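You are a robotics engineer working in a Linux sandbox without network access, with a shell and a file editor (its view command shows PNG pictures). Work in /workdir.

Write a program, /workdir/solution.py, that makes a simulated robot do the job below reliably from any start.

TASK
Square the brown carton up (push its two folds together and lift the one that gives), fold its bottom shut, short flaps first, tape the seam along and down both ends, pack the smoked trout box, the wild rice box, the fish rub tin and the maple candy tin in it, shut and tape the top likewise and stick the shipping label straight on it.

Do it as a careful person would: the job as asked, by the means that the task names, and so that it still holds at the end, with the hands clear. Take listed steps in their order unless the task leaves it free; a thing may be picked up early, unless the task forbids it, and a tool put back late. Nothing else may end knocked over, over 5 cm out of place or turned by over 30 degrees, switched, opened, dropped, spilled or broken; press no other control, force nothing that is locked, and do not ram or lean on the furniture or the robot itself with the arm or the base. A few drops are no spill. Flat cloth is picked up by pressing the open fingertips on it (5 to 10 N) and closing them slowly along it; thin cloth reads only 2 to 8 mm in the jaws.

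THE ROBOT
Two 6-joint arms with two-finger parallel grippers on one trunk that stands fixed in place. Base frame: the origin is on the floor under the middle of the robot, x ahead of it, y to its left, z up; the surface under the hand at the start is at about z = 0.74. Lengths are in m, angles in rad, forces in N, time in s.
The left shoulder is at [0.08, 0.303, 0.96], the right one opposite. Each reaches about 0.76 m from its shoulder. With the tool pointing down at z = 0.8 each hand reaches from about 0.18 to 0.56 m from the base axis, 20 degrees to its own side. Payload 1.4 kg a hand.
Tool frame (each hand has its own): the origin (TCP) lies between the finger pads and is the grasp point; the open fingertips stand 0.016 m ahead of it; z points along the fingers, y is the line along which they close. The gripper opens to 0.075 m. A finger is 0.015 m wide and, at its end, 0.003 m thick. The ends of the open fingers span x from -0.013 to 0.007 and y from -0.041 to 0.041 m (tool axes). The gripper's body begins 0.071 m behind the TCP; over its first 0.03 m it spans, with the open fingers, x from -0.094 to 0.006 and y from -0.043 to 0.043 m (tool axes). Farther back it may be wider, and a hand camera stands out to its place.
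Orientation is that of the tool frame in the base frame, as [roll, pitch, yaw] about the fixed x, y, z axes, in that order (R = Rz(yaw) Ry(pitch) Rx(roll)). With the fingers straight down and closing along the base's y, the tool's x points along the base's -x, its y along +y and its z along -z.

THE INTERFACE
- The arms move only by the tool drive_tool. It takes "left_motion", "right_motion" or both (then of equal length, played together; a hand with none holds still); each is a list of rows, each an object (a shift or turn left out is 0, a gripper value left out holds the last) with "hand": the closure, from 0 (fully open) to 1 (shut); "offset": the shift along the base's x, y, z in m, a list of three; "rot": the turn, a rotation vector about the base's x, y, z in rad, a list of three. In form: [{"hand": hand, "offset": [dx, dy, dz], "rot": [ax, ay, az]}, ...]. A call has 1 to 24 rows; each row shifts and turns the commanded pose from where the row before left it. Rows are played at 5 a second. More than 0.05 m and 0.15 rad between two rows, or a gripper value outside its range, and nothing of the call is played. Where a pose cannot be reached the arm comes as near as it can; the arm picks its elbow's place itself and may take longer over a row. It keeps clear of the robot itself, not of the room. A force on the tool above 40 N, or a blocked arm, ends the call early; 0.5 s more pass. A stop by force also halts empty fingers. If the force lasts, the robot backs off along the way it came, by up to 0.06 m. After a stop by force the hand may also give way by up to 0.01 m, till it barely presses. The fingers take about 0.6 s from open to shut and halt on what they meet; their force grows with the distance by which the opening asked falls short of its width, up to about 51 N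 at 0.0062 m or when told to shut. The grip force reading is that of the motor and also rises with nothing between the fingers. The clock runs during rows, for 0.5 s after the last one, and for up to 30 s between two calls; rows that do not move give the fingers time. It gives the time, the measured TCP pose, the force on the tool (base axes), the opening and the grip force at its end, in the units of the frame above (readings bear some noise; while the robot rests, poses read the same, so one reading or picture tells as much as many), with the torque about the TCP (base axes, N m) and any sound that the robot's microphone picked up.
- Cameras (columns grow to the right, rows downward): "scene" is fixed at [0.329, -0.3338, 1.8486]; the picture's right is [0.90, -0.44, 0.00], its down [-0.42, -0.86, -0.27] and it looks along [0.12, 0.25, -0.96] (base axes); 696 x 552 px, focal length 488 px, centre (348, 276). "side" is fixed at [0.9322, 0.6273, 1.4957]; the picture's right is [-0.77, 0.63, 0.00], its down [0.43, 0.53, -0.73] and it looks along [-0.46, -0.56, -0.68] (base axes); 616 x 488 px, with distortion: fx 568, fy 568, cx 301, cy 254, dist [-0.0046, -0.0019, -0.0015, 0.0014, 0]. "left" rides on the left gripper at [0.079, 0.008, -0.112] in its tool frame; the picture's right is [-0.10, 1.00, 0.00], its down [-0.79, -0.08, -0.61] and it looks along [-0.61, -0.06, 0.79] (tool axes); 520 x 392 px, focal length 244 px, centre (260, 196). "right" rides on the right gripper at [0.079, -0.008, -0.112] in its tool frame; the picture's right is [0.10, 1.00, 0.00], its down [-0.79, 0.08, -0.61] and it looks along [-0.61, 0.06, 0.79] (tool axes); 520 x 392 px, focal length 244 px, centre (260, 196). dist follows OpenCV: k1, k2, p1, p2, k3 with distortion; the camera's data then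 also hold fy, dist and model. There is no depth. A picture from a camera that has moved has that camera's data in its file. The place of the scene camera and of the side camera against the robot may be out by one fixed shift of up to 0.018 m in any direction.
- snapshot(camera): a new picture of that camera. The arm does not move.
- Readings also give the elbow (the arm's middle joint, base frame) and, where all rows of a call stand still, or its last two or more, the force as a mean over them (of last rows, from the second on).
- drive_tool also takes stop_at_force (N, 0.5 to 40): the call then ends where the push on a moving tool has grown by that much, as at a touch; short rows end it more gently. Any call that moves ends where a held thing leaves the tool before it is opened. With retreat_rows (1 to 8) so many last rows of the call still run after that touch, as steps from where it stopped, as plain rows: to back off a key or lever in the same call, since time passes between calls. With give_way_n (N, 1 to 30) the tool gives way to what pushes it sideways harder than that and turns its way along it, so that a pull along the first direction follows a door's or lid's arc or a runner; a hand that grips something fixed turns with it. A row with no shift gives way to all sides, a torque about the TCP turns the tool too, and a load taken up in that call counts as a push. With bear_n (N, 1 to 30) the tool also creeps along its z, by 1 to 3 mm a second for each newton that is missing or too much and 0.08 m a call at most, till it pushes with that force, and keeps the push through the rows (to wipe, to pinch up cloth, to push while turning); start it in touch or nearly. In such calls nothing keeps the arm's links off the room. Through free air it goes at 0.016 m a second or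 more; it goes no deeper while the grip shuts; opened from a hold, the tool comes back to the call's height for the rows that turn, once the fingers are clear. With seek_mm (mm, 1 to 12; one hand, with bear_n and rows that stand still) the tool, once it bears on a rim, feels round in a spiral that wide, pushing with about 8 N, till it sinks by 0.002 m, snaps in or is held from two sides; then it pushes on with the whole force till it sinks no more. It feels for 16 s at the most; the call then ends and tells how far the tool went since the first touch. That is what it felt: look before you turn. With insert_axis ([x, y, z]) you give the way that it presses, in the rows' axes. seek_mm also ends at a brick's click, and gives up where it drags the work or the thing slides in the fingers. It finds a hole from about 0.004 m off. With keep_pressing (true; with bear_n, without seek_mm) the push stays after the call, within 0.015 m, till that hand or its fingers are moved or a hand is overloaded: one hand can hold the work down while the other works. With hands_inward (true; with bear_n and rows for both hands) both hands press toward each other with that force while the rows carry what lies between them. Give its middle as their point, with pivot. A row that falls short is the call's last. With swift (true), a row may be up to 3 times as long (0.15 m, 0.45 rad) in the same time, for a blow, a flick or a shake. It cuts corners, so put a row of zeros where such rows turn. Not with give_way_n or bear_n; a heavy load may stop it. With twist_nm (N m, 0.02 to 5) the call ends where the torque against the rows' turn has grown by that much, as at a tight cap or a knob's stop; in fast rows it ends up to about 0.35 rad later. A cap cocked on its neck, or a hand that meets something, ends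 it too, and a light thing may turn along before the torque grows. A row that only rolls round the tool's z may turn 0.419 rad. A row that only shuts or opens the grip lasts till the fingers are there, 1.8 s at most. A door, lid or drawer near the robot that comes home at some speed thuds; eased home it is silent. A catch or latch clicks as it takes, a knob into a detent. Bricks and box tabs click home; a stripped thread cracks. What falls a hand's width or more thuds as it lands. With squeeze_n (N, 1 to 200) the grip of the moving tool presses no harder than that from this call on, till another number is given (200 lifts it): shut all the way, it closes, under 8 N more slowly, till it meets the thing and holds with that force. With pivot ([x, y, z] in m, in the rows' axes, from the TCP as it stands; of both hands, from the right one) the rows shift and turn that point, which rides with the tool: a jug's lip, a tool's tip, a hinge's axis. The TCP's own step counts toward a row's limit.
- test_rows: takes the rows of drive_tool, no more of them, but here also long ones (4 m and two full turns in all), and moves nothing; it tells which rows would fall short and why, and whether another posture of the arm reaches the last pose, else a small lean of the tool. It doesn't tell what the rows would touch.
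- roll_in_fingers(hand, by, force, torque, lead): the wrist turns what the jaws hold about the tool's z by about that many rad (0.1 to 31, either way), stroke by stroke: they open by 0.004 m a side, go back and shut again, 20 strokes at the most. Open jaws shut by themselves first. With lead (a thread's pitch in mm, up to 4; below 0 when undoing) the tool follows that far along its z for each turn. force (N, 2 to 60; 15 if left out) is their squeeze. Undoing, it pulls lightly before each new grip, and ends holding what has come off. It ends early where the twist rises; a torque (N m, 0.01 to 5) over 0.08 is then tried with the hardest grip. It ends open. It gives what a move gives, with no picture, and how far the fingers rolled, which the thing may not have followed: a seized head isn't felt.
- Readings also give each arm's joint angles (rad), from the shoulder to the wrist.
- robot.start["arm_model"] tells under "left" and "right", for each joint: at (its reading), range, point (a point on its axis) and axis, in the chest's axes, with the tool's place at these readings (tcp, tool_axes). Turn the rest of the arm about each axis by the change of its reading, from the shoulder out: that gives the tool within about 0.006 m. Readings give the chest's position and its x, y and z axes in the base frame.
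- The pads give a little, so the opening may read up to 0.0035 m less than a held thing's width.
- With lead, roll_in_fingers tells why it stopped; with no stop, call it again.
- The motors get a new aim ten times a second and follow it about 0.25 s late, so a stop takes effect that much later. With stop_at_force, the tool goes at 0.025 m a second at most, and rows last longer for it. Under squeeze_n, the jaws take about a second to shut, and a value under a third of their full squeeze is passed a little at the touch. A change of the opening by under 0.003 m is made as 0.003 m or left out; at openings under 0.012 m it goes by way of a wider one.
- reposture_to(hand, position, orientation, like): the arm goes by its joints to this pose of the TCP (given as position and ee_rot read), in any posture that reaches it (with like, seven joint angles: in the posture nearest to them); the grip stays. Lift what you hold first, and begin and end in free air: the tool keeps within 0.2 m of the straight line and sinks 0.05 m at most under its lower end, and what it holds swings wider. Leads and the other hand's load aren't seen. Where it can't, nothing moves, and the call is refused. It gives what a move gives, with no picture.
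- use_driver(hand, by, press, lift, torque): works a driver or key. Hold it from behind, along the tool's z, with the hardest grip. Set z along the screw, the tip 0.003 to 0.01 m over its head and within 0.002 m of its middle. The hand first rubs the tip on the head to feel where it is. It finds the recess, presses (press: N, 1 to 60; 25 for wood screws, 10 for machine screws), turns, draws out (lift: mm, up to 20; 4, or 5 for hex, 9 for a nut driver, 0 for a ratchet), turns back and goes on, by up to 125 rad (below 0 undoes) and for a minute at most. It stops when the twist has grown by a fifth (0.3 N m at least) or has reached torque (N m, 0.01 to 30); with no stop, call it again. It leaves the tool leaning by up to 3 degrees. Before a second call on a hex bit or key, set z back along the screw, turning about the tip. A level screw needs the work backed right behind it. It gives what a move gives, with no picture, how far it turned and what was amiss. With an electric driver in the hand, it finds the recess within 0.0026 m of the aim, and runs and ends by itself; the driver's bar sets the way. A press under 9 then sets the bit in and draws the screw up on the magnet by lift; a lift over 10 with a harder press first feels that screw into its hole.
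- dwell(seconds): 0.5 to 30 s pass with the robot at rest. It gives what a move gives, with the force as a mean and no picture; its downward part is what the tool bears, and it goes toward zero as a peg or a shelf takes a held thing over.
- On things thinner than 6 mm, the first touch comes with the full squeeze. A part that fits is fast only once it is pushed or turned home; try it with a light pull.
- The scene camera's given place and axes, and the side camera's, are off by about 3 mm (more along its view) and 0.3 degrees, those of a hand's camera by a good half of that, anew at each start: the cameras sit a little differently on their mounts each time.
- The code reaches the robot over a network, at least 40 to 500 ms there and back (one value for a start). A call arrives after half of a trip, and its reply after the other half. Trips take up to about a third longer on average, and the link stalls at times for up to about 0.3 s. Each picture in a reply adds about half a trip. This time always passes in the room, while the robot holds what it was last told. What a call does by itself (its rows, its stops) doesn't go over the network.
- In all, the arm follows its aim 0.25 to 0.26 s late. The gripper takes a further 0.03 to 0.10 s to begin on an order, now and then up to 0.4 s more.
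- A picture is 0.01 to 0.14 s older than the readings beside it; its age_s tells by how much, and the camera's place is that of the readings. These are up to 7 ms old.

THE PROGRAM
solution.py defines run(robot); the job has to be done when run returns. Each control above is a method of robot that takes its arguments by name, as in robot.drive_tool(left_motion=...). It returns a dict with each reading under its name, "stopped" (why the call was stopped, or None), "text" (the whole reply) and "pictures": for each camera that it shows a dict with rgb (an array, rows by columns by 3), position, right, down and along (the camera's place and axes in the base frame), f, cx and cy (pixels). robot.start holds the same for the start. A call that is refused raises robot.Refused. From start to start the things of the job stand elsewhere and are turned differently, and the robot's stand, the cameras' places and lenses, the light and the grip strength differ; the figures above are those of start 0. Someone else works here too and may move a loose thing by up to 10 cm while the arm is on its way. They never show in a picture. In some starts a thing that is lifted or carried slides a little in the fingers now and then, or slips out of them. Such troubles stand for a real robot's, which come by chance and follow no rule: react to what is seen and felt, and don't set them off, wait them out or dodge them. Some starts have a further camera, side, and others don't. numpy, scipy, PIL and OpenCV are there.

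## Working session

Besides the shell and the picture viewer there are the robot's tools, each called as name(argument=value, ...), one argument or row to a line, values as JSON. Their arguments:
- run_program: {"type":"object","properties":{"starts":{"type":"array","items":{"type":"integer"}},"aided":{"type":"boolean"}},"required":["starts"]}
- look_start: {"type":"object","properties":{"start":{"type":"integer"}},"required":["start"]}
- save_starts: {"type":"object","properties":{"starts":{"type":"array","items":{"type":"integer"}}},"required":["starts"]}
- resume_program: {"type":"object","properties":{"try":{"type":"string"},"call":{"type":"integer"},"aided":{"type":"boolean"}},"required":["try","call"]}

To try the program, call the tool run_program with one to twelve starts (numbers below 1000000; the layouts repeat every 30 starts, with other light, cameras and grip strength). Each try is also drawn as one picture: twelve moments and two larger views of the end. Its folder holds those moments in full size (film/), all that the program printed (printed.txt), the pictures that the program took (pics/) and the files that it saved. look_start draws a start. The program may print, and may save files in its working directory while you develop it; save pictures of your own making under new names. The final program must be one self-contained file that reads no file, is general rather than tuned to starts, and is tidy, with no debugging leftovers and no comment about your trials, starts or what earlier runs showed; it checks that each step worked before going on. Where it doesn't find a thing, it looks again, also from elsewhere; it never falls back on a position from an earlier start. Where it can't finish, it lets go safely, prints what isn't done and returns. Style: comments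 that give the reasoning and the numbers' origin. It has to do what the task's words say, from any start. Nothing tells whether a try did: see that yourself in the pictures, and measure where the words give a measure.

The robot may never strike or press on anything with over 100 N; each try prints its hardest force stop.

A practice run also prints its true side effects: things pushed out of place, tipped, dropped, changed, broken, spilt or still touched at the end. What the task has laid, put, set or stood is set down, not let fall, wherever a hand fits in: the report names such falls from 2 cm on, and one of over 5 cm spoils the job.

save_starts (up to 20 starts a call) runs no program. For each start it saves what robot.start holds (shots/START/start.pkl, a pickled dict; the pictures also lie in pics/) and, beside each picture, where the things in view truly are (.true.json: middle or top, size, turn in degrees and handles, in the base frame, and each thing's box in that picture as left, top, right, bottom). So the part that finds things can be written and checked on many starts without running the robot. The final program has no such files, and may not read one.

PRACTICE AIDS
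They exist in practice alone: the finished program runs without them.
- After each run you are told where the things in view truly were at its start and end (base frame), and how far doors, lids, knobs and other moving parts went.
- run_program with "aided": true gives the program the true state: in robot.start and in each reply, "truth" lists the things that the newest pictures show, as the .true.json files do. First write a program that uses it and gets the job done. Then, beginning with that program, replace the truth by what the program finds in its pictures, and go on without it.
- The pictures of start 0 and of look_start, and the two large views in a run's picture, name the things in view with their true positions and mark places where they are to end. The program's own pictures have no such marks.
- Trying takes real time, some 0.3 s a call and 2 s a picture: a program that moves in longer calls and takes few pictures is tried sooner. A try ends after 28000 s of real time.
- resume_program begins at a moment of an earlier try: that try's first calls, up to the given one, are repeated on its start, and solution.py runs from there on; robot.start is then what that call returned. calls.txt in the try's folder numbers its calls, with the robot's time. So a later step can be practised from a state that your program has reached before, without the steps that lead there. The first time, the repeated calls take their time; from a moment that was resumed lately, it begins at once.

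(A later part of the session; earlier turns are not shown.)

```bash
cd /workdir && cat parts/45_carton_vision.py parts/50_room.py parts/60_clear.py
```

```text
def carton_evidence(view):
    """Card in any light counts for the carton and bare table against it; the rest may hide either."""
    colours = Colours(view)
    return np.where(colours.table, -1.0, colours.tan * table_in_view(view, colours))


def lying_tube(slant):
    """Squared up and still lying; slant is the short walls' angle from the table."""
    foot = block(FLAT_HALF[0], HALF_L + 0.002, 0, 0)
    return [np.vstack([foot, foot + turn(X, -slant) @ Y * -2 * HALF_W + Z * 0.004])]


def standing(rim, angles, skew=0.0):
    """The walls up to the rim, and the near, far, right and left flaps, folded in by angles."""
    sides = ((-X, HALF_W, HALF_L), (X, HALF_W, HALF_L), (-Y, HALF_L, HALF_W), (Y, HALF_L, HALF_W))
    solids = []
    for (out, distance, half), angle in zip(sides, angles):
        hinge = out * (distance + 0.001) + np.outer((-half, half), np.cross(Z, out)) + Z * (rim - TABLE)
        a = math.radians(angle)
        solids.append(np.vstack([hinge, hinge * (1, 1, 0)]))
        solids.append(np.vstack([hinge, hinge + FLAP * (Z * math.cos(a) - out * math.sin(a))]))
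    if rim < TABLE + WALL + FLAP / 2:  # upright, it has its bottom
        solids.append(block(HALF_W, HALF_L, 0, 0.008))
    return [solid + np.outer(solid[:, 0], Y) * math.radians(skew) for solid in solids]


def shut(top):
    return [block(HALF_W + 0.002, HALF_L + 0.002, 0, top - TABLE)]


def fit_carton(view, shape, guess, extras=(), spreads=(), reach=0.12):
    """Fit shape(*extras) near the guess. Each extra may stray by about its spread.

    Returns the place, the extras, and the share of the outline that is card less that which is table.
    """
    evidence = cv2.GaussianBlur(carton_evidence(view).astype(np.float32), (0, 0), 1.0)
    pixel = norm(view.p - guess.p) / view.f

    def score(x):
        strain = (((x[3:] - np.array(extras)) / spreads) ** 2).sum() if extras else 0
        return covered(view, evidence, placed(shape(*x[3:]), *x[:3])) * pixel ** 2 - 2e-5 * strain

    shifts = np.arange(-reach, reach + 0.001, 0.03)
    starts = [vec(guess.p[0] + dx, guess.p[1] + dy, guess.heading, *extras) for dx in shifts for dy in shifts]
    x, _ = climb(score, max(starts, key=score), (0.012, 0.012, 6, *spreads), halvings=6)
    return Place(vec(*x[:2], TABLE), x[2]), x[3:], share(view, evidence, placed(shape(*x[3:]), *x[:3]))


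def lookout_over(hand, p):
    """A pose, above all that stands on the table, from which the hand's camera sees p."""
    out = at_height(p - shoulder(hand), 0)
    reach = np.clip(norm(out) - 0.08, 0.2, 0.36)
    pitch = math.degrees(math.atan2(norm(out) - reach, 1.0 - TABLE))
    return Way(at_height(shoulder(hand) + unit(out) * reach, 1.0), down(heading_of(out), pitch), 0)


def find(rig, what, spot, hand, near=(), view=None):
    """Look from above; failing that, with the hand's camera, where it was and over its side."""
    found = spot(view or rig.look())
    others = [vec(x, y * SIDE[hand], TABLE) for x, y in ((0.45, 0.45), (0.3, 0.35), (0.6, 0.3), (0.35, 0.6))]
    for p in [*near, *others]:
        if not found:
            rig.travel(**{hand: rig.arms[hand].swing(lookout_over(hand, p)) + [Way(), Way()]})
            found = spot(rig.look(hand))
    rig.park(hand)
    if not found:
        raise Failed(f"the {what} is nowhere to be seen")
    return found


def still_there(view, shape, place):
    """Whatever hides part of a thing, bare table shows in its outline only if it was moved."""
    return share(view, Colours(view).table, put(shape, place)) < 0.1


# ---------------------------------------------------------------- room on the table

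CELL = 0.005
GRID = np.stack(np.meshgrid(np.arange(0.1, 0.9, CELL), np.arange(-0.85, 0.85, CELL), TABLE, indexing="ij"), -1)[:, :, 0]

# Where the carton is worked on: the places at which both arms reach all that each step needs.
FLAT_AT = Place(vec(0.42, 0.02, TABLE), 0)
STAND_AT = Place(vec(0.43, 0.02, TABLE), 0)
SHUT_AT = Place(vec(0.45, -0.105, TABLE), 5)
TURNED_AT = Place(vec(0.41, -0.05, TABLE), 4)
PACK_AT = Place(vec(0.40, 0.02, TABLE), 0)
GOODS_FROM_Y = 0.29  # to the right of this the left hand works low over the table

GUN_PLAN = GUN_SHAPE + [np.vstack([drum(0.018, 0, 0) + ROLLER, block(0.03, 0.035, 0, 0) + (0.09, 0.02, 0)])]
# Discs (x, y, radius) that cover the gun and the open fingers at its handle, and the hand above them.
GUN_DISCS = [(-0.05, 0, 0.014), (-0.02, 0, 0.014), (0.035, 0.028, 0.014), (0.035, -0.028, 0.014),
             (0.06, 0.03, 0.02), (*ROLL[:2], 0.056), (0.2, -0.01, 0.028), (*ROLLER[:2], 0.018)]
GUN_HAND_DISCS = [(-0.01, 0, 0.055), (0.05, 0, 0.05), (0.137, 0, 0.02), (-0.06, 0, 0.02)]


def cells(points):
    return np.clip(np.round((points - GRID[0, 0])[..., :2] / CELL).astype(int), 0, np.subtract(GRID.shape[:2], 1))


def footprint(solids):
    mask = np.zeros(GRID.shape[:2], np.uint8)
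    for solid in solids:
        cv2.fillConvexPoly(mask, cv2.convexHull(cells(solid)[:, ::-1].astype(np.int32)), 1)
    return mask > 0


def gaps_to(mask):
    """Each cell's distance from a mask; below zero inside it."""
    return (ndimage.distance_transform_edt(~mask) - ndimage.distance_transform_edt(mask)) * CELL


def room(gaps, p, heading, discs):
    """The least gap that discs leave when placed at p, or at each of many points p."""
    R = turn(Z, heading)
    return np.min([gaps[tuple(np.moveaxis(cells(p + R @ vec(x, y, 0)), -1, 0))] - r for x, y, r in discs], 0)


class Bench:
    """The table's extent, what stands fixed on it, and where the loose things were last seen."""

    def __init__(self, views, flat, gun, goods):
        self.flat, self.gun, self.goods = flat, gun, goods
        self.gun_home = gun
        votes = 0
        for view in views:
            # From afar a hand camera would take the blue wall behind the table's edge for table.
            near = np.linalg.norm(GRID - view.p, axis=-1) < 0.6
            votes += sample(Colours(view).table, view.project(GRID)) * (near if view.hand else 2)
        bare = ndimage.binary_opening(votes >= 2, iterations=2)
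        patches, _ = ndimage.label(bare)
        top = footprint([GRID[patches == np.argmax(np.bincount(patches[bare]))]])
        loose = footprint(put(FLAT_SHAPE, flat) + put(GUN_PLAN, gun) + self.solids_of_goods())
        self.fixed = ndimage.binary_opening(top & ~bare & (gaps_to(loose) > 0.025), iterations=3)
        self.inside = gaps_to(~top)

    def solids_of_goods(self, but=None):
        return [put(shape_of(good), place)[0] for good, place in self.goods.items() if good is not but]

    def gaps(self, solids):
        return gaps_to(self.fixed | footprint(solids))

    def flat_moves(self):
        """The slides that take the flat carton to its place: (from, to, heading of the two hands).

        The hands stay left and right of it, within 50 degrees, so a large turn goes in parts.
        """
        place, moves = self.flat, []
        while not moves or abs(place.heading) > 1e-6:
            hands = wrap(place.heading, 90)
            heading = wrap(place.heading + np.clip(-place.heading, -50 - hands, 50 - hands))
            p = FLAT_AT.p
            if abs(heading) > 1e-6:  # keep its corners' circle clear, and its middle on the table
                choices = FLAT_AT.p + np.outer(np.arange(-0.1, 0.06, 0.01), X)
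                spare = np.minimum(room(self.gaps([]), choices, 0, [(0, 0, math.hypot(*FLAT_HALF))]),
                                   room(self.inside, choices, 0, [(0, 0, 0.12)]))
                p = choices[np.argmax(spare)]
            moves.append((place, Place(p, heading), hands))
            place = moves[-1][1]
        return moves

    def flat_sweep(self):
        """What the flat carton, and the fingers at its edges, pass over on those slides."""
        solids = []
        for start, end, hands in self.flat_moves():
            half = half_between_hands(start, hands)
            for f in np.linspace(0, 1, 9):
                p, change = start.p + (end.p - start.p) * f, wrap(end.heading - start.heading) * f
                solids += put(FLAT_SHAPE, Place(p, start.heading + change))
                solids += put([block(0.04, half + 0.045, 0, 0)], Place(p, hands + change))
        return solids

    def gun_stand(self, arm):
        """Where to lay the gun so that it is out of the way and can be held from either end.

        Taping needs the hand turned half round from how it first reaches the gun. The wrist has
        both turns only when the gun lies across the arm.
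        """
        at_work = put(shut(TABLE), SHUT_AT)
        low, high = self.gaps(self.flat_sweep() + at_work), gaps_to(footprint(at_work))
        high = np.minimum(high, GRID[..., 0] - PLATE_EDGE + 0.015)
        points = GRID[:90:2, 20:160:2].reshape(-1, 3)
        choices = []
        for heading in range(-120, -39, 5):
            spare = np.min([room(low, points, heading, GUN_DISCS),
                            room(high, points, heading, GUN_HAND_DISCS) - 0.005,
                            room(self.inside, points, heading, [(*GUN_MASS[:2], 0.02), (*ROLLER[:2], -0.01)])], 0)
            # More than 25 mm of room gains nothing; then nearer to the seam's start is better.
            merit = np.minimum(spare, 0.025) - 0.02 * np.linalg.norm(points - (0.27, -0.25, TABLE), axis=1)
            choices += [(m, Place(p, heading)) for m, p in zip(merit, points) if m > -0.01]
        for _, place in sorted(choices, key=lambda choice: -choice[0]):
            holds = [gun_hold(place, taping) for taping in (False, True)]
            if min(arm.margin(p + Z * lift, R) for p, R in holds for lift in (0, 0.1)) > 0.06:
                return place
        raise Failed("there is no room to lay the gun ready")


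def half_between_hands(flat, hands):
    """From the flat carton's middle to the edges that hands of this heading push on."""
    return FLAT_HALF[1] if abs(wrap(flat.heading - hands, 180)) < 45 else FLAT_HALF[0]


def gun_hold(place, taping, pitch=12):
    """The tool on the gun's handle, as near to the heavy roll as the fingers' shape allows."""
    p = at_height(place.p, GUN_AXIS + 0.002)
    if taping:
        return p + ahead(place.heading) * TAPING_GRIP, down(place.heading + 180)
    return p + ahead(place.heading) * 0.03, down(place.heading, pitch)


TAPING_GRIP = 0.055
GUN_MASS, GUN_WEIGHT = vec(0.115, 0.005, 0), 4.2  # from how far the arm sags under it

# How a good is held: the tool's yaw against the good's heading, its pitch, and how far the TCP is
# short of the good's middle and under its top.
Hold = namedtuple("Hold", "yaw pitch short sink")

# In the carton the camera's stalk rests over a flap's edge, so the TCP gets no lower than 0.802.
# The goods are therefore held by their very top, and the boxes by their near end, far end down.
PACKING_HOLDS = {TROUT: (12, 0.04, -0.005), RICE: (0, 0.035, -0.001), FISH_RUB: (4, 0, -0.005), MAPLE: (4, 0, -0.005)}


def holds_of(good, place, packing):
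    """The ways to hold a good, each with a cost for being less sure."""
    if is_tin(good):
        yaws = [(yaw - place.heading, abs(yaw) / 30) for yaw in range(-90, 91, 10)]
    else:  # closing on a box turns it into line
        yaws = [(end + off, abs(off)) for end in (0, 180) for off in ([0] if packing else (0, -12, 12, -25, 25, -35, 35))]
    if packing:
        return [(Hold(yaw, *PACKING_HOLDS[good]), cost) for yaw, cost in yaws]
    return [(Hold(yaw, pitch, short, 0.004), cost + pitch / 4 + short * 200) for yaw, cost in yaws
            for pitch in range(0, 59, 4) for short in ([0] if is_tin(good) else (0, 0.015, 0.03))]


def tool_on(good, place, hold):
    yaw = place.heading + hold.yaw
    return at_height(place.p - ahead(place.heading + round(hold.yaw / 180) * 180) * hold.short,
                     TABLE + good.height - hold.sink), down(yaw, hold.pitch)


def room_for_hold(arm, gaps, good, place, hold):
    """The least gap around the open fingers and a low camera; -1 if out of the arm's reach."""
    p, R = tool_on(good, place, hold)
    camera = p + R @ CAMERA
    if arm.margin(p, R) < 0.04 or camera[2] < TABLE + 0.022:
        return -1
    discs = [(x, y, 0.008) for x in (-0.01, 0.015) for y in (-0.042, 0.042)]
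    if camera[2] < TABLE + 0.065:
        discs.append((-norm((camera - p)[:2]), 0, 0.02))
    return room(gaps, p, place.heading + hold.yaw, discs)


def best_hold(arm, bench, good, place, packing):
    gaps = bench.gaps(bench.solids_of_goods(but=good))
    rated = [(min(spare, 0.01) * 1000 - cost, hold) for hold, cost in holds_of(good, place, packing)
             for spare in [room_for_hold(arm, gaps, good, place, hold)] if spare > (0.002 if packing else -0.006)]
    return max(rated, key=lambda pair: pair[0])[1] if rated else None


def discs_of(good):
    reach = (good.length - good.width) / 2
    return [(x, 0, good.width * (0.5 if is_tin(good) else 0.6)) for x in (-reach, 0, reach)]


def spot_for(arm, bench, good, hold, keep_out):
    """A free place, beyond keep_out, that this hold reaches and from which the good can be packed."""
    others = bench.gaps(bench.solids_of_goods(but=good))
    zone = np.minimum(keep_out, bench.inside)
    points = GRID[::2, ::2].reshape(-1, 3)
    points = points[np.linalg.norm((points - shoulder("left"))[:, :2], axis=1) < 0.5]
    choices = []
    for heading in (0, 30, -30, 60):
        # 25 mm beside a good leave room for an open finger.
        spare = np.minimum(room(zone, points, heading, discs_of(good)) + 0.02, room(others, points, heading, discs_of(good)))
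        merit = np.minimum(spare, 0.04) - 0.02 * np.linalg.norm(points - (0.4, 0.36, TABLE), axis=1) - abs(heading) * 2e-5
        choices += [(m, Place(p, heading)) for m, s, p in zip(merit, spare, points) if s > 0.025]
    for _, place in sorted(choices, key=lambda choice: -choice[0]):
        holds = (hold._replace(yaw=0), Hold(0, *PACKING_HOLDS[good]))
        # With 15 mm of reach to spare, as it will not come down just there.
        farther = Place(place.p + unit(at_height(place.p - shoulder("left"), 0)) * 0.015, place.heading)
        if min(room_for_hold(arm, others, good, at, h) for h in holds for at in (place, farther)) > 0.003:
            return place
    raise Failed(f"there is no room to set the {good.name} aside")


# ---------------------------------------------------------------- making room

def survey(rig):
    """Calibrate, and find the things of the job and the free parts of the table."""
    views = calibrate(rig)
    view = rig.look()
    flat = find(rig, "carton", spot_flat, "left", [FLAT_AT.p], view)
    gun = find(rig, "tape gun", spot_gun, "right", view=view)
    goods = {good: find(rig, good.name, lambda v: spot_good(v, good), "left", view=view) for good in GOODS}
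    return Bench(views, flat, gun, goods)


def take_gun(rig, bench, taping, goal=None):
    """Grip the gun and lift it. With a goal, in a way that can also lay it there."""
    arm = rig.right
    for _ in range(4):
        rig.park("right")
        bench.gun = find(rig, "tape gun", spot_gun, "right", [bench.gun.p])
        pitch = max(range(12, 41, 4), key=lambda pitch: min(
            0.15, *(arm.margin(*gun_hold(at, taping, pitch)) for at in (bench.gun, goal or bench.gun))))
        p, R = gun_hold(bench.gun, taping, pitch)
        rig.travel(right=arm.swing(arm.raised(p + Z * 0.17, R, closure(0.055))) + [arm.raised(p + Z * 0.07, R)])
        rig.settle("right")
        if still_there(rig.look("right"), GUN_SHAPE, bench.gun):
            rig.move(right=Way(p, R), step=0.015)
            rig.settle("right")
            rig.move(right=Way(grip=1))
            if has_gun(rig):
                arm.carry(at_height(bench.gun.p, GUN_AXIS) + turn(Z, bench.gun.heading) @ GUN_MASS, GUN_WEIGHT)
                arm.origin = (p, R)
                rig.move(right=[arm.raised(p + Z * 0.04, R), arm.raised(p + Z * 0.14, R)], step=0.02)
                if has_gun(rig):
                    return pitch
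            let_go(rig, "right", 0.055)
        rig.move(right=arm.rise(0.95))
    raise Failed("the tape gun could not be taken")


def has_gun(rig):
    return 0.017 < rig.right.opening < 0.028  # its handle is 0.024 wide, and the pads give


def let_go(rig, hand, opening):
    """Take the weight off the arm first, or it would spring up as the fingers open."""
    arm = rig.arms[hand]
    arm.load, arm.contact, arm.origin = (ZERO, 0.0), FINGERTIPS, None
    rig.move(**{hand: Way(push=ZERO)})
    rig.move(**{hand: Way(grip=closure(opening))})


def set_down(rig, hand, p, R, opening, over=0.14):
    """Bring what the hand holds over the pose p, R, lower it there, let go and withdraw."""
    arm = rig.arms[hand]
    rig.move(**{hand: [arm.raised(p + Z * over, R), arm.raised(p + Z * 0.03, R)]})
    rig.settle(hand)
    rig.move(**{hand: Way(p - Z * 0.002, R)}, step=0.012)
    let_go(rig, hand, opening)
    rig.move(**{hand: [arm.raised(p + Z * 0.05, R), arm.raised(p + Z * 0.17, R)]})


def move_gun(rig, bench, goal):
    for _ in range(3):
        pitch = take_gun(rig, bench, False, goal)
        set_down(rig, "right", *gun_hold(goal, False, pitch), 0.055)
        rig.park("right")
        bench.gun = find(rig, "tape gun", spot_gun, "right", [goal.p])
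        if norm(bench.gun.p - goal.p) < 0.02 and abs(wrap(bench.gun.heading - goal.heading)) < 8:
            return
    raise Failed("the tape gun could not be laid in its place")


def lay_gun_ready(rig, bench):
    bench.stand = bench.gun_stand(rig.right)
    move_gun(rig, bench, bench.stand)


def look_at_goods(rig, bench):
    rig.park(*SIDE)
    view = rig.look()
    for good, last in bench.goods.items():
        bench.goods[good] = find(rig, good.name, lambda v: spot_good(v, good), "left", [last.p], view)


def take_good(rig, bench, good, hold):
    """Grip the good where it was last seen and lift it; say whether that worked."""
    arm, place = rig.left, bench.goods[good]
    p, R = tool_on(good, place, hold)
    over = p - R[:, 2] * 0.05 + Z * 0.03
    rig.travel(left=arm.swing(arm.raised(at_height(over, 0.95), R, 0)) + [arm.raised(over, R)])
    rig.settle("left")
    if still_there(rig.look("left"), shape_of(good), place):
        rig.move(left=[arm.raised(p - R[:, 2] * 0.02 + Z * 0.015, R), Way(p, R)], step=0.015)
        rig.settle("left")
        rig.move(left=Way(grip=1))
        if has_good(rig, good):
            arm.carry(place.p, 1.0)  # each weighs about 4 oz
            arm.origin = (p, R)
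            rig.move(left=[arm.raised(over, R), arm.raised(at_height(over, 0.88), R)], step=0.02)
            if has_good(rig, good):
                return True
        let_go(rig, "left", 0.075)
    rig.move(left=arm.rise(0.95))
    return False


def has_good(rig, good):
    return -0.006 < rig.left.opening - good.width < 0.003


def set_goods_aside(rig, bench, keep_out):
    """Move each good that is in the way, or that cannot be packed from where it lies."""
    for _ in range(14):
        look_at_goods(rig, bench)
        awkward = [good for good, place in bench.goods.items()
                   if room(keep_out, place.p, place.heading, discs_of(good)) < -0.005
                   or not best_hold(rig.left, bench, good, place, True)]
        if not awkward:
            return
        # The nearest first: a steep hand reaching past them would touch them with its camera.
        awkward.sort(key=lambda good: norm(bench.goods[good].p - shoulder("left")))
        holds = [(good, best_hold(rig.left, bench, good, bench.goods[good], False)) for good in awkward]
        good, hold = next((pair for pair in holds if pair[1]), holds[0])
        if not hold:
            raise Failed(f"the {good.name} is out of reach")
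        goal = spot_for(rig.left, bench, good, hold, keep_out)
        if take_good(rig, bench, good, hold):
            set_down(rig, "left", *tool_on(good, goal, hold._replace(yaw=0)), 0.075, over=0.1)
            bench.goods[good] = goal
    raise Failed("the goods could not be set aside")


def clear_table(rig, bench):
    set_goods_aside(rig, bench, np.minimum(gaps_to(footprint(bench.flat_sweep())) - 0.01, GRID[..., 1] - GOODS_FROM_Y))


def at_edges(rig, middle, heading, half, forward_by, up=0.0, push=0.0):
    """Both hands' shut fingers upright at opposite edges. Their tips stay just off the table."""
    ways = {}
    for hand, side in SIDE.items():
        out = ahead(heading + 90) * side
        p = middle + ahead(heading) * forward_by + out * half + Z * (0.004 + up)
        R = down(heading, 0, -8 * side)
        R = rig.arms[hand].leaned(tip_at(p, R), R)
        ways[hand] = Way(tip_at(p, R, 0.002), R, 1, -out * push)
    return ways


def together(*steps):
    return {hand: [ways[hand] for ways in steps] for hand in SIDE}


def slide_flat(rig, start, end, hands):
    """Clamp the flat carton between the fingertips, too lightly to open it, and slide it."""
    half, change = half_between_hands(start, hands) + 0.003, wrap(end.heading - start.heading)
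    # The hands' cameras point at the robot, so the fingers keep 0.3 m from it as far as they can.
    nearest = min(start.p[0] - half * abs(ahead(hands)[1]), end.p[0] - half * abs(ahead(hands + change)[1]))
    forward_by = np.clip(0.3 - nearest, 0, 0.08)

    def fingers(f, gap=0.0, up=0.0, push=0.0):
        return at_edges(rig, start.p + (end.p - start.p) * f, hands + change * f, half + gap, forward_by, up, push)

    above = fingers(0, 0.015, 0.15)
    rig.travel(**{hand: rig.arms[hand].swing(above[hand]) for hand in SIDE})
    rig.move(**fingers(0, 0.015, 0.015))
    rig.settle(*SIDE)
    if still_there(rig.look(), FLAT_SHAPE, start):
        rig.move(**together(fingers(0, 0.012), fingers(0), fingers(0, push=2), fingers(0, push=4)), step=0.005)
        rig.move(**together(*(fingers(f, push=4) for f in np.linspace(0, 1, 7)[1:])), step=0.012, swivel=0.06)
        rig.move(**together(fingers(1), fingers(1, 0.012, 0.01)), step=0.01)
    rig.travel(**{hand: arm.rise(0.92) for hand, arm in rig.arms.items()})


def place_flat(rig, bench):
    for _ in range(7):
        rig.park(*SIDE)
        bench.flat = find(rig, "carton", spot_flat, "left", [bench.flat.p])
        if norm(bench.flat.p - FLAT_AT.p) < 0.02 and abs(bench.flat.heading) < 5:
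            return
        slide_flat(rig, *bench.flat_moves()[0])
    raise Failed("the flat carton could not be slid into place")
```

```bash
cd /workdir && cat parts/70_erect.py parts/80_tape.py parts/85_pack.py parts/88_label.py
```

```text
# ---------------------------------------------------------------- squaring up

class Box:
    """Points across a carton (away from the robot), along it (to the left) and above a height."""

    def __init__(self, place, height):
        self.origin, self.heading = at_height(place.p, height), place.heading
        self.across, self.along = ahead(place.heading), ahead(place.heading + 90)

    def at(self, across=0.0, along=0.0, up=0.0):
        return self.origin + self.across * across + self.along * along + Z * up


def open_folds(rig, flat, opening):
    """Push the folds together and swing the right one up and over; say whether the carton opened.

    Flat, the walls are at dead centre, and only a push at the height of the right fold's crease
    has leverage. So that hand has one fingertip on the table and the other, a little open, at the
    crease. The short wall under that fold turns about the end of the long wall that stays down.
    """
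    box, H = Box(flat, TABLE), turn(Z, flat.heading)
    left_R, right_R, bear = H @ down(10, 8, -32), H @ down(-10, 8, 25), -2 * Z
    crease = (opening + 0.006) * math.sin(math.radians(25))

    def stop(back=0.0, up=0.0, push=0.0):
        return Way(tip_at(box.at(0, FLAT_HALF[1] + 0.003 + back, up), left_R, 0.002), left_R, 1,
                   ZERO if up else bear - box.along * push)

    def lifter(angle, radius, push=0.0, lift=0.0, up=0.0):
        p = box.at(0, HALF_W - HALF_L, crease + up) - turn(box.across, -angle) @ box.along * radius
        return Way(tip_at(p, right_R, 0.002, opening / 2 + 0.003), right_R, closure(opening), box.along * push + Z * lift)

    rig.travel(left=rig.left.swing(stop(0.014, 0.14)), right=rig.right.swing(lifter(0, 0.175, up=0.14)))
    rig.move(left=stop(0.008, 0.018), right=lifter(0, 0.172, up=0.018))
    rig.settle(*SIDE)
    opened = False
    if still_there(rig.look(), FLAT_SHAPE, flat):
        # A leaning fingertip judders when it slides on the table. So both close in above it, and
        # the right one brings the carton up to the left one.
        rig.move(left=[stop(0.003, 0.004), stop(0.001, 0.001), stop(0.001), stop(0.001), stop(0.001, push=1), stop(push=6)],
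                 right=[lifter(0, 0.167, up=0.004), lifter(0, 0.163, up=0.001), lifter(0, 0.161, 0, -1),
                        lifter(0, 0.159, 1, -1), lifter(0, 0.159, 3, -1), lifter(0, 0.161, 6, -1)], step=0.004)
        for angle, push in ((6, 8), (7, 13), (7, 20), (15, 9), (35, 7), (50, 6)):
            if push < 20 or rig.right.lag()[2] < 0.006:  # no harder, once the fold rises by itself
                rig.move(left=stop(push=push), right=lifter(angle, 0.161 if angle < 40 else 0.158, push, 0.6 + 0.06 * push), step=0.01)
        # Tilted as one plate, it would hold the hands 0.04 m farther apart.
        opened = (rig.left.lag() - rig.right.lag()) @ box.along < 0.012
        if not opened:
            rig.move(left=[stop(push=3), stop()], right=[lifter(10, 0.165, 2), lifter(0, 0.175, up=0.005)], step=0.015)
    if opened:
        for angle, radius, push in ((60, 0.155, 5), (80, 0.15, 3.5), (100, 0.148, 3)):
            rig.move(left=stop(push=push), right=lifter(angle, radius, push, 0.5), step=0.012)
        rig.move(right=lifter(106, 0.15, 3, -3), step=0.01)
    rig.move(left=[stop(0.012, 0.004), stop(0.05, 0.06), stop(0.14, 0.18)])
    if opened:
        # A crease keeps 0.6 of the angle it is held at, so go on to the walls' limit of 135.
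        rig.move(right=[lifter(angle, 0.155, 2.5, -4) for angle in (120, 133)], step=0.012, hold=8)
        rig.move(right=[lifter(120, 0.158, 1.5, -2), lifter(105, 0.16, 1, -1), lifter(90, 0.16), lifter(75, 0.162),
                        lifter(60, 0.2), lifter(60, 0.24)], step=0.015)
    rig.move(right=rig.right.rise(0.97))
    return opened


def see_lying(rig, guess):
    """The opened carton's place and the slant of its short walls; no place if it fell flat again."""
    rig.park(*SIDE)
    place, (slant,), match = fit_carton(rig.look(), lying_tube, guess, (80,), (12,))
    return place if match > 0.7 and slant > 60 else None, slant


def square_up(rig, bench):
    for opening in (0.015, 0.015, 0.010, 0.020, 0.012):
        place_flat(rig, bench)
        if open_folds(rig, bench.flat, opening):
            bench.carton, _ = see_lying(rig, Place(bench.flat.p + ahead(bench.flat.heading + 90) * HALF_W, bench.flat.heading))
            if bench.carton:
                return
    raise Failed("the carton did not open")


def stand_up(rig, bench):
    """Pinch the upper flap at the near end and lift that end, while the far end slides in under it."""
    arm = rig.right

    def hand(foot, heading, tilt, bend, back=0.0):
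        """foot is the middle of the lower far edge; the flap is bent up from the table by bend."""
        H = turn(Z, heading)
        hinge = turn(Y, tilt) @ vec(-WALL - FLAP, -0.03, 2 * HALF_W + 0.002)
        R = H @ turn(Y, bend) @ frame(ahead(45), ahead(-45))
        return Way(foot + H @ (hinge - turn(Y, bend) @ X * 0.055) - R[:, 2] * back, R)

    for _ in range(3):
        tube, slant = see_lying(rig, bench.carton)
        if not tube:
            raise Failed("the carton did not stay open")
        start = tube.p + ahead(tube.heading) * FLAT_HALF[0]
        ready = hand(start, tube.heading, 0, 28, 0.06)
        rig.travel(right=arm.swing(Way(ready.p + vec(0, -0.03, 0.09), ready.R, 0)) + [ready])
        rig.settle("right")
        if still_there(rig.look(), lying_tube(slant), tube):
            rig.move(right=hand(start, tube.heading, 0, 28), step=0.015)
            rig.move(right=Way(grip=1))
            if has_card(arm):
                break
            rig.move(right=[Way(grip=0), ready])
        rig.move(right=arm.rise(1.02))
    else:
        raise Failed("the carton's flap could not be pinched")
    end = STAND_AT.p - X * HALF_W + Y * 0.015
    # Share of the foot's way, tilt, bend and lift. The lift at 68 lets the foot come all the way.
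    for f, tilt, bend, up in ((0.1, 12, 40, 0), (0.25, 25, 52, 0), (0.45, 40, 66, 0), (0.7, 55, 78, 0.002),
                              (1, 68, 85, 0.008), (1, 68, 85, 0), (1, 76, 85, -0.001), (1, 84, 86, -0.001), (1, 90, 87, -0.001)):
        rig.move(right=hand(start + (end - start) * f + Z * up, tube.heading * (1 - f), tilt, bend), step=0.02, swivel=0.08)
    rig.move(right=Way(grip=0.5))
    rig.move(right=hand(end, 0, 90, 87, 0.08))
    rig.travel(right=Way(arm.p + vec(0, -0.08, 0.03)))
    bench.carton = STAND_AT


def has_card(arm):
    return 0.0012 < arm.opening < 0.007


# ---------------------------------------------------------------- taping

ROLLER_RADIUS = 0.012
END_WALL = HALF_L + CARD + ROLLER_RADIUS  # the roller's axis, when it is on an end wall
LEFT_WAITS = Way(vec(0.44, 0.42, 1.1), down(-10, 45), 1, ZERO)  # over the goods, clear of the gun


def see_shut(rig, guess, top):
    place, _, match = fit_carton(rig.look(), lambda: shut(top), guess)
    if match < 0.3:
        raise Failed("the shut carton is not to be seen")
    return place


def gun_at(box, along, up, slope, forward_push=0.0, up_push=0.0):
    """The roller's axis over the seam; the handle leads it, rising from the level by slope."""
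    to_roller = -turn(box.across, slope) @ box.along
    gun = frame(-box.across, to_roller)
    return Way(box.at(0, along, up) + gun @ (vec(TAPING_GRIP, 0, 0.002) - ROLLER), gun @ down(180), None,
               box.along * forward_push + Z * up_push)


def fingertip(box, across, along, up, press=0.0):
    """The left hand's shut fingers on the top, leaning well away from the right hand."""
    R = down(-10, 28, -22)
    return Way(tip_at(box.at(across, along, up), R), R, 1, -Z * press)


def fingertip_way_in(box):
    return [LEFT_WAITS, Way(box.at(0, 0.22, 0.21), down(-10, 45, -10)), Way(box.at(0, 0.04, 0.15), down(-10, 42, -18))]


def lay_tape(rig, box):
    """Up the right end, along the seam and down the left end. Tape sticks under 4 N and more."""
    def roll(*pose):
        rig.move(right=gun_at(box, *pose), step=0.012, swivel=0.07)

    # The left hand's press on the seam keeps the carton from sliding under the first pushes.
    roll(-END_WALL - 0.022, -0.062, 93)
    rig.settle("right")
    roll(-END_WALL, -0.062, 93)
    for up in (-0.062, -0.035, -0.012):
        roll(-END_WALL, up, 93, 7.5, 1)
    # Pressed, the roller would not climb the edge; lifted over it, it draws the tape tight there.
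    roll(-END_WALL, 0, 86, 1, 1)
    roll(-0.118, 0.02, 80)
    roll(-0.095, 0.018, 75)
    for along in (-0.095, -0.07, -0.04):
        roll(along, ROLLER_RADIUS, 75, 0.5, -9)
    # That much tape holds the flaps. The handle sinks as it goes: upright, the blade would cut.
    p = rig.left.p
    rig.move(left=[Way(push=ZERO), Way(p + box.along * 0.02 + Z * 0.015), Way(p + box.along * 0.14 + Z * 0.05), LEFT_WAITS])
    roll(0.028, ROLLER_RADIUS, 58, 0.5, -8)
    roll(0.092, ROLLER_RADIUS, 35, 0.5, -6.5)
    roll(0.112, 0.016, 25, 0.5)
    roll(END_WALL + 0.012, 0.011, 3)
    roll(END_WALL + 0.012, -0.03, 3)
    rig.move(left=fingertip_way_in(box) + [fingertip(box, 0, 0.01, 0.03)], step=0.035)
    rig.settle("left")
    rig.move(left=[fingertip(box, 0, 0.01, 0), fingertip(box, 0, 0.01, 0, 12)], step=0.012)
    roll(END_WALL, -0.03, 3)
    roll(END_WALL, -0.03, 3, -6.5)
    roll(END_WALL, -0.064, 3, -6.5, -1)
    roll(END_WALL + 0.003, -0.064, 3)
    rig.move(left=[fingertip(box, 0, 0.01, 0)] + fingertip_way_in(box)[::-1], step=0.035)
    # Drawn straight off the wall, the tape runs over the blade and parts within 0.1 m.
    rig.heard = ""
    for along, slope in ((0.008, 30), (0.023, 55), (0.063, 55), (0.113, 55)):
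        roll(END_WALL + along, -0.062, slope)
    if "snap" not in rig.heard:
        raise Failed("the tape was not cut")


def tape_seam(rig, bench, rim):
    """With the left hand on the seam."""
    rig.park("right")
    bench.carton = see_shut(rig, bench.carton, rim + CARD)
    box, level_box = Box(bench.carton, rim + CARD), Box(bench.carton, 0.9)
    beside = gun_at(level_box, -0.33, 0, 60)
    take_gun(rig, bench, True)
    rig.right.contact = down(180).T @ (ROLLER - X * TAPING_GRIP)
    rig.move(right=[beside, gun_at(level_box, -0.18, -0.04, 93)], swivel=0.1)
    lay_tape(rig, box)
    rig.move(right=[gun_at(level_box, 0.2, 0, 60), gun_at(level_box, 0.1, 0.045, 70), gun_at(level_box, 0, 0.05, 75),
                    gun_at(level_box, -0.22, 0.04, 75), beside], step=0.035, swivel=0.1)
    set_down(rig, "right", *gun_hold(bench.stand, True), 0.055, over=0.16)
    bench.gun = bench.stand


def shut_bottom(rig, bench):
    fold_shut(rig, bench, RIM_UPSIDE_DOWN)


def tape_bottom(rig, bench):
    tape_seam(rig, bench, RIM_UPSIDE_DOWN)


def shut_top(rig, bench):
    fold_shut(rig, bench, RIM_UPRIGHT)


def tape_top(rig, bench):
    tape_seam(rig, bench, RIM_UPRIGHT)


# ---------------------------------------------------------------- turning over and packing

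def turn_over(rig, bench):
    """Clamp the end walls between the hands, lift, and roll the left wrist by half a turn.

    The left hand's two fingertips drive the carton; the right's shut tips are its other bearing.
    """
    def clamp(place, height, roll, push=0.0, gap=0.0):
        box = Box(place, height)
        axis = turn(box.across, 3) @ box.along
        left_R = turn(axis, roll) @ frame(-axis, -Z)
        right_R = level(place.heading + 82, 22, 80)
        half = HALF_L + CARD + gap
        return {"left": Way(tip_at(box.origin + axis * half, left_R), left_R, closure(0.045), -axis * push),
                "right": Way(tip_at(box.origin - axis * half, right_R, 0.002), right_R, 1, axis * push)}

    # The lower fingertip is just on the wall. Lifted to `high`, the flaps swing clear of the table.
    held, high = RIM_UPSIDE_DOWN - WALL + 0.034, 0.905
    for _ in range(3):
        rig.park(*SIDE)
        start = see_shut(rig, bench.carton, RIM_UPSIDE_DOWN + CARD)
        above = clamp(start, held + 0.1, -90, gap=0.04)
        rig.travel(**{hand: arm.swing(arm.raised(*above[hand][:3])) for hand, arm in rig.arms.items()})
        rig.move(**clamp(start, held, -90, gap=0.025))
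        rig.settle(*SIDE)
        if still_there(rig.look(), shut(RIM_UPSIDE_DOWN), start):
            break
        rig.move(**{hand: arm.rise(0.98) for hand, arm in rig.arms.items()})
    else:
        raise Failed("the carton does not stay put")
    rig.move(**together(clamp(start, held, -90), clamp(start, held, -90, 8)), step=0.01)
    rig.move(**clamp(start, high, -90, 8), step=0.015)
    for f in (0.25, 0.5, 0.75, 1):
        place = Place(start.p + (TURNED_AT.p - start.p) * f, start.heading + (TURNED_AT.heading - start.heading) * f)
        rig.move(**clamp(place, high, -90 + 180 * f, 8), swivel=0.1)
    low = TABLE + RIM_UPSIDE_DOWN + CARD - held
    rig.move(**clamp(TURNED_AT, low + 0.015, 90, 8), step=0.015)
    rig.move(**clamp(TURNED_AT, low - 0.008, 90, 8), step=0.008)
    rig.move(**together(clamp(TURNED_AT, low - 0.004, 90), clamp(TURNED_AT, low, 90, gap=0.03)), step=0.012)
    rig.move(**{hand: arm.rise(1.0) for hand, arm in rig.arms.items()})
    bench.carton = TURNED_AT


# Across, along, the TCP's height, the tool's yaw against the carton, and its roll. The right short
# flap will be folded deep inside, so that end stays empty. The boxes lie across the middle, rice on
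# trout, and the tins stand at the left end, where the hand leans away from the long walls.
PLACES_INSIDE = {TROUT: (-0.042, 0, 0.804, 0, 0), RICE: (-0.04, 0, 0.816, 0, 0),
                 FISH_RUB: (-0.035, 0.066, 0.802, -90, -10), MAPLE: (0.035, 0.066, 0.802, -90, 10)}


def put_inside(rig, box, good):
    arm = rig.left
    across, along, height, yaw, roll = PLACES_INSIDE[good]
    p, R = at_height(box.at(across, along), height), down(box.heading + yaw, 0, roll)
    # Carried level, as it was taken, so that its far end clears the flaps.
    over = arm.raised(at_height(p, 0.98), down(box.heading + yaw, PACKING_HOLDS[good][0], roll))
    rig.move(left=[arm.rise(0.98), over], step=0.04, swivel=0.14)
    rig.settle("left")
    if not has_good(rig, good):
        let_go(rig, "left", 0.075)
        return False
    rig.move(left=[arm.raised(at_height(p, 0.92), R), arm.raised(at_height(p, 0.87), R)], step=0.02)
    rig.settle("left")
    rig.move(left=[Way(p + Z * 0.02, R), Way(p, R)], step=0.012)
    let_go(rig, "left", good.width + 0.013)
    rig.move(left=[arm.raised(at_height(p, 0.88), R), over])
    return True


def pack(rig, bench):
    carry_by_flaps(rig, bench, RIM_UPRIGHT, PACK_AT)
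    rig.move(left=Way(grip=0.5), right=Way(grip=0.5))
    rig.move(**{hand: arm.rise(1.0) for hand, arm in rig.arms.items()})
    rig.park(*SIDE)
    for good in GOODS:
        for _ in range(4):
            set_goods_aside(rig, bench, GRID[..., 1] - GOODS_FROM_Y + 0.05)
            bench.carton = see_open(rig, bench.carton, RIM_UPRIGHT)
            hold = best_hold(rig.left, bench, good, bench.goods[good], True)
            if take_good(rig, bench, good, hold) and put_inside(rig, Box(bench.carton, RIM_UPRIGHT), good):
                del bench.goods[good]
                break
        else:
            raise Failed(f"the {good.name} could not be packed")


# ---------------------------------------------------------------- the label

def label_tool(p, heading, dip):
    """Fingertips at p, one over the other, pointing along the heading; the camera is to their left."""
    R = frame(turn(ahead(heading + 90), dip) @ ahead(heading), ahead(heading + 90))
    return Way(tip_at(p, R), R)


def take_label(rig):
    """Pinch the end that stands 24 mm out of the feeder, as flatly as the arm can, and draw it off."""
    arm = rig.right
    for _ in range(3):
        rig.park("right")
        label = find(rig, "shipping label", spot_label, "right")
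        along = ahead(label.heading)
        end = at_height(label.p, LABEL_HEIGHT) - along * 0.038
        dip = max(range(40, 71, 5), key=lambda dip: min(0.1, arm.margin(*label_tool(end, label.heading, dip)[:2])))
        p, R = label_tool(end, label.heading, dip)[:2]
        ready = p - R[:, 2] * 0.06
        rig.travel(right=arm.swing(arm.raised(ready + Z * 0.08, R, closure(0.04))) + [arm.raised(ready, R)])
        rig.settle("right")
        seen = spot_label(rig.look("right"))
        if not seen or norm(seen.p - label.p) < 0.012:
            rig.move(right=Way(p, R), step=0.012)
            rig.settle("right")
            # Its glue side sticks to the lower finger, so the hand rises as that finger comes in.
            rig.move(right=[Way(p + Z * up, R, grip) for up, grip in ((0.004, 0.7), (0.008, 0.85), (0.012, 1))], hold=3)
            rig.move(right=[arm.raised(p - along * back + Z * up, R) for back, up in ((0.02, 0.025), (0.03, 0.06), (0.03, 0.14))], step=0.012)
            return
        rig.move(right=arm.rise(0.98))
    raise Failed("the shipping label could not be taken")


def stick_label(rig, bench):
    """On the near flap, along the seam, as the leaflet shows it."""
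    top = RIM_UPRIGHT + CARD
    rig.park(*SIDE)
    bench.carton = see_shut(rig, bench.carton, top)
    box, across = Box(bench.carton, top), -0.03

    def held(along, up, dip=25):
        return label_tool(box.at(across, along, up), box.heading + 90, dip)

    take_label(rig)
    rig.travel(right=rig.right.swing(held(-0.1, 0.13, 35), held(-0.04, 0.09)))
    rig.settle("right")
    # Its free end lands first. The lower finger's rib keeps the held end 15 mm up.
    rig.move(right=[held(-0.035, 0.06), held(-0.04, 0.045), held(-0.045, 0.03), held(-0.048, 0.015)], step=0.008)
    rig.move(left=rig.left.swing(LEFT_WAITS) + fingertip_way_in(box) + [fingertip(box, across, 0.025, 0.03)], step=0.035)
    rig.settle("left")
    rig.move(left=[fingertip(box, across, 0.025, 0), fingertip(box, across, 0.025, 0, 8)], step=0.012)
    rig.move(right=Way(grip=closure(0.011)))
    rig.move(right=[held(-0.06, 0.014), held(-0.09, 0.016), held(-0.12, 0.03)], step=0.008)
    rig.travel(right=rig.right.rise(0.98))
    rig.park("right")
    for along in (0.0, -0.025, -0.048, 0.048):
        rig.move(left=[Way(push=ZERO), Way(rig.left.p + Z * 0.015), fingertip(box, across, along, 0.015),
                       fingertip(box, across, along, 0), fingertip(box, across, along, 0, 6)], step=0.015, hold=2)
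    rig.move(left=[Way(push=ZERO)] + fingertip_way_in(box)[::-1], step=0.035)


def put_gun_back(rig, bench):
    """The carton now stands near where the gun lay, so it is first pushed to the left."""
    top = RIM_UPRIGHT + CARD
    rig.park(*SIDE)
    box = Box(see_shut(rig, bench.carton, top), TABLE + 0.05)
    R = down(box.heading + 90, 30)
    way = max(solid[:, 1].max() for solid in put(GUN_PLAN, bench.gun_home)) + 0.05 + HALF_L - box.origin[1]

    def pusher(along, up=0.0):
        return Way(tip_at(box.at(0, -HALF_L - 0.012 + along, up), R), R, 0)

    if way > 0:
        rig.travel(right=rig.right.swing(pusher(-0.03, 0.16)) + [pusher(-0.03)])
        rig.move(right=pusher(way + 0.02), step=0.012)
        rig.move(right=[pusher(way - 0.02), rig.right.raised(*pusher(way - 0.04, 0.16)[:2])])
    move_gun(rig, bench, bench.gun_home)
```

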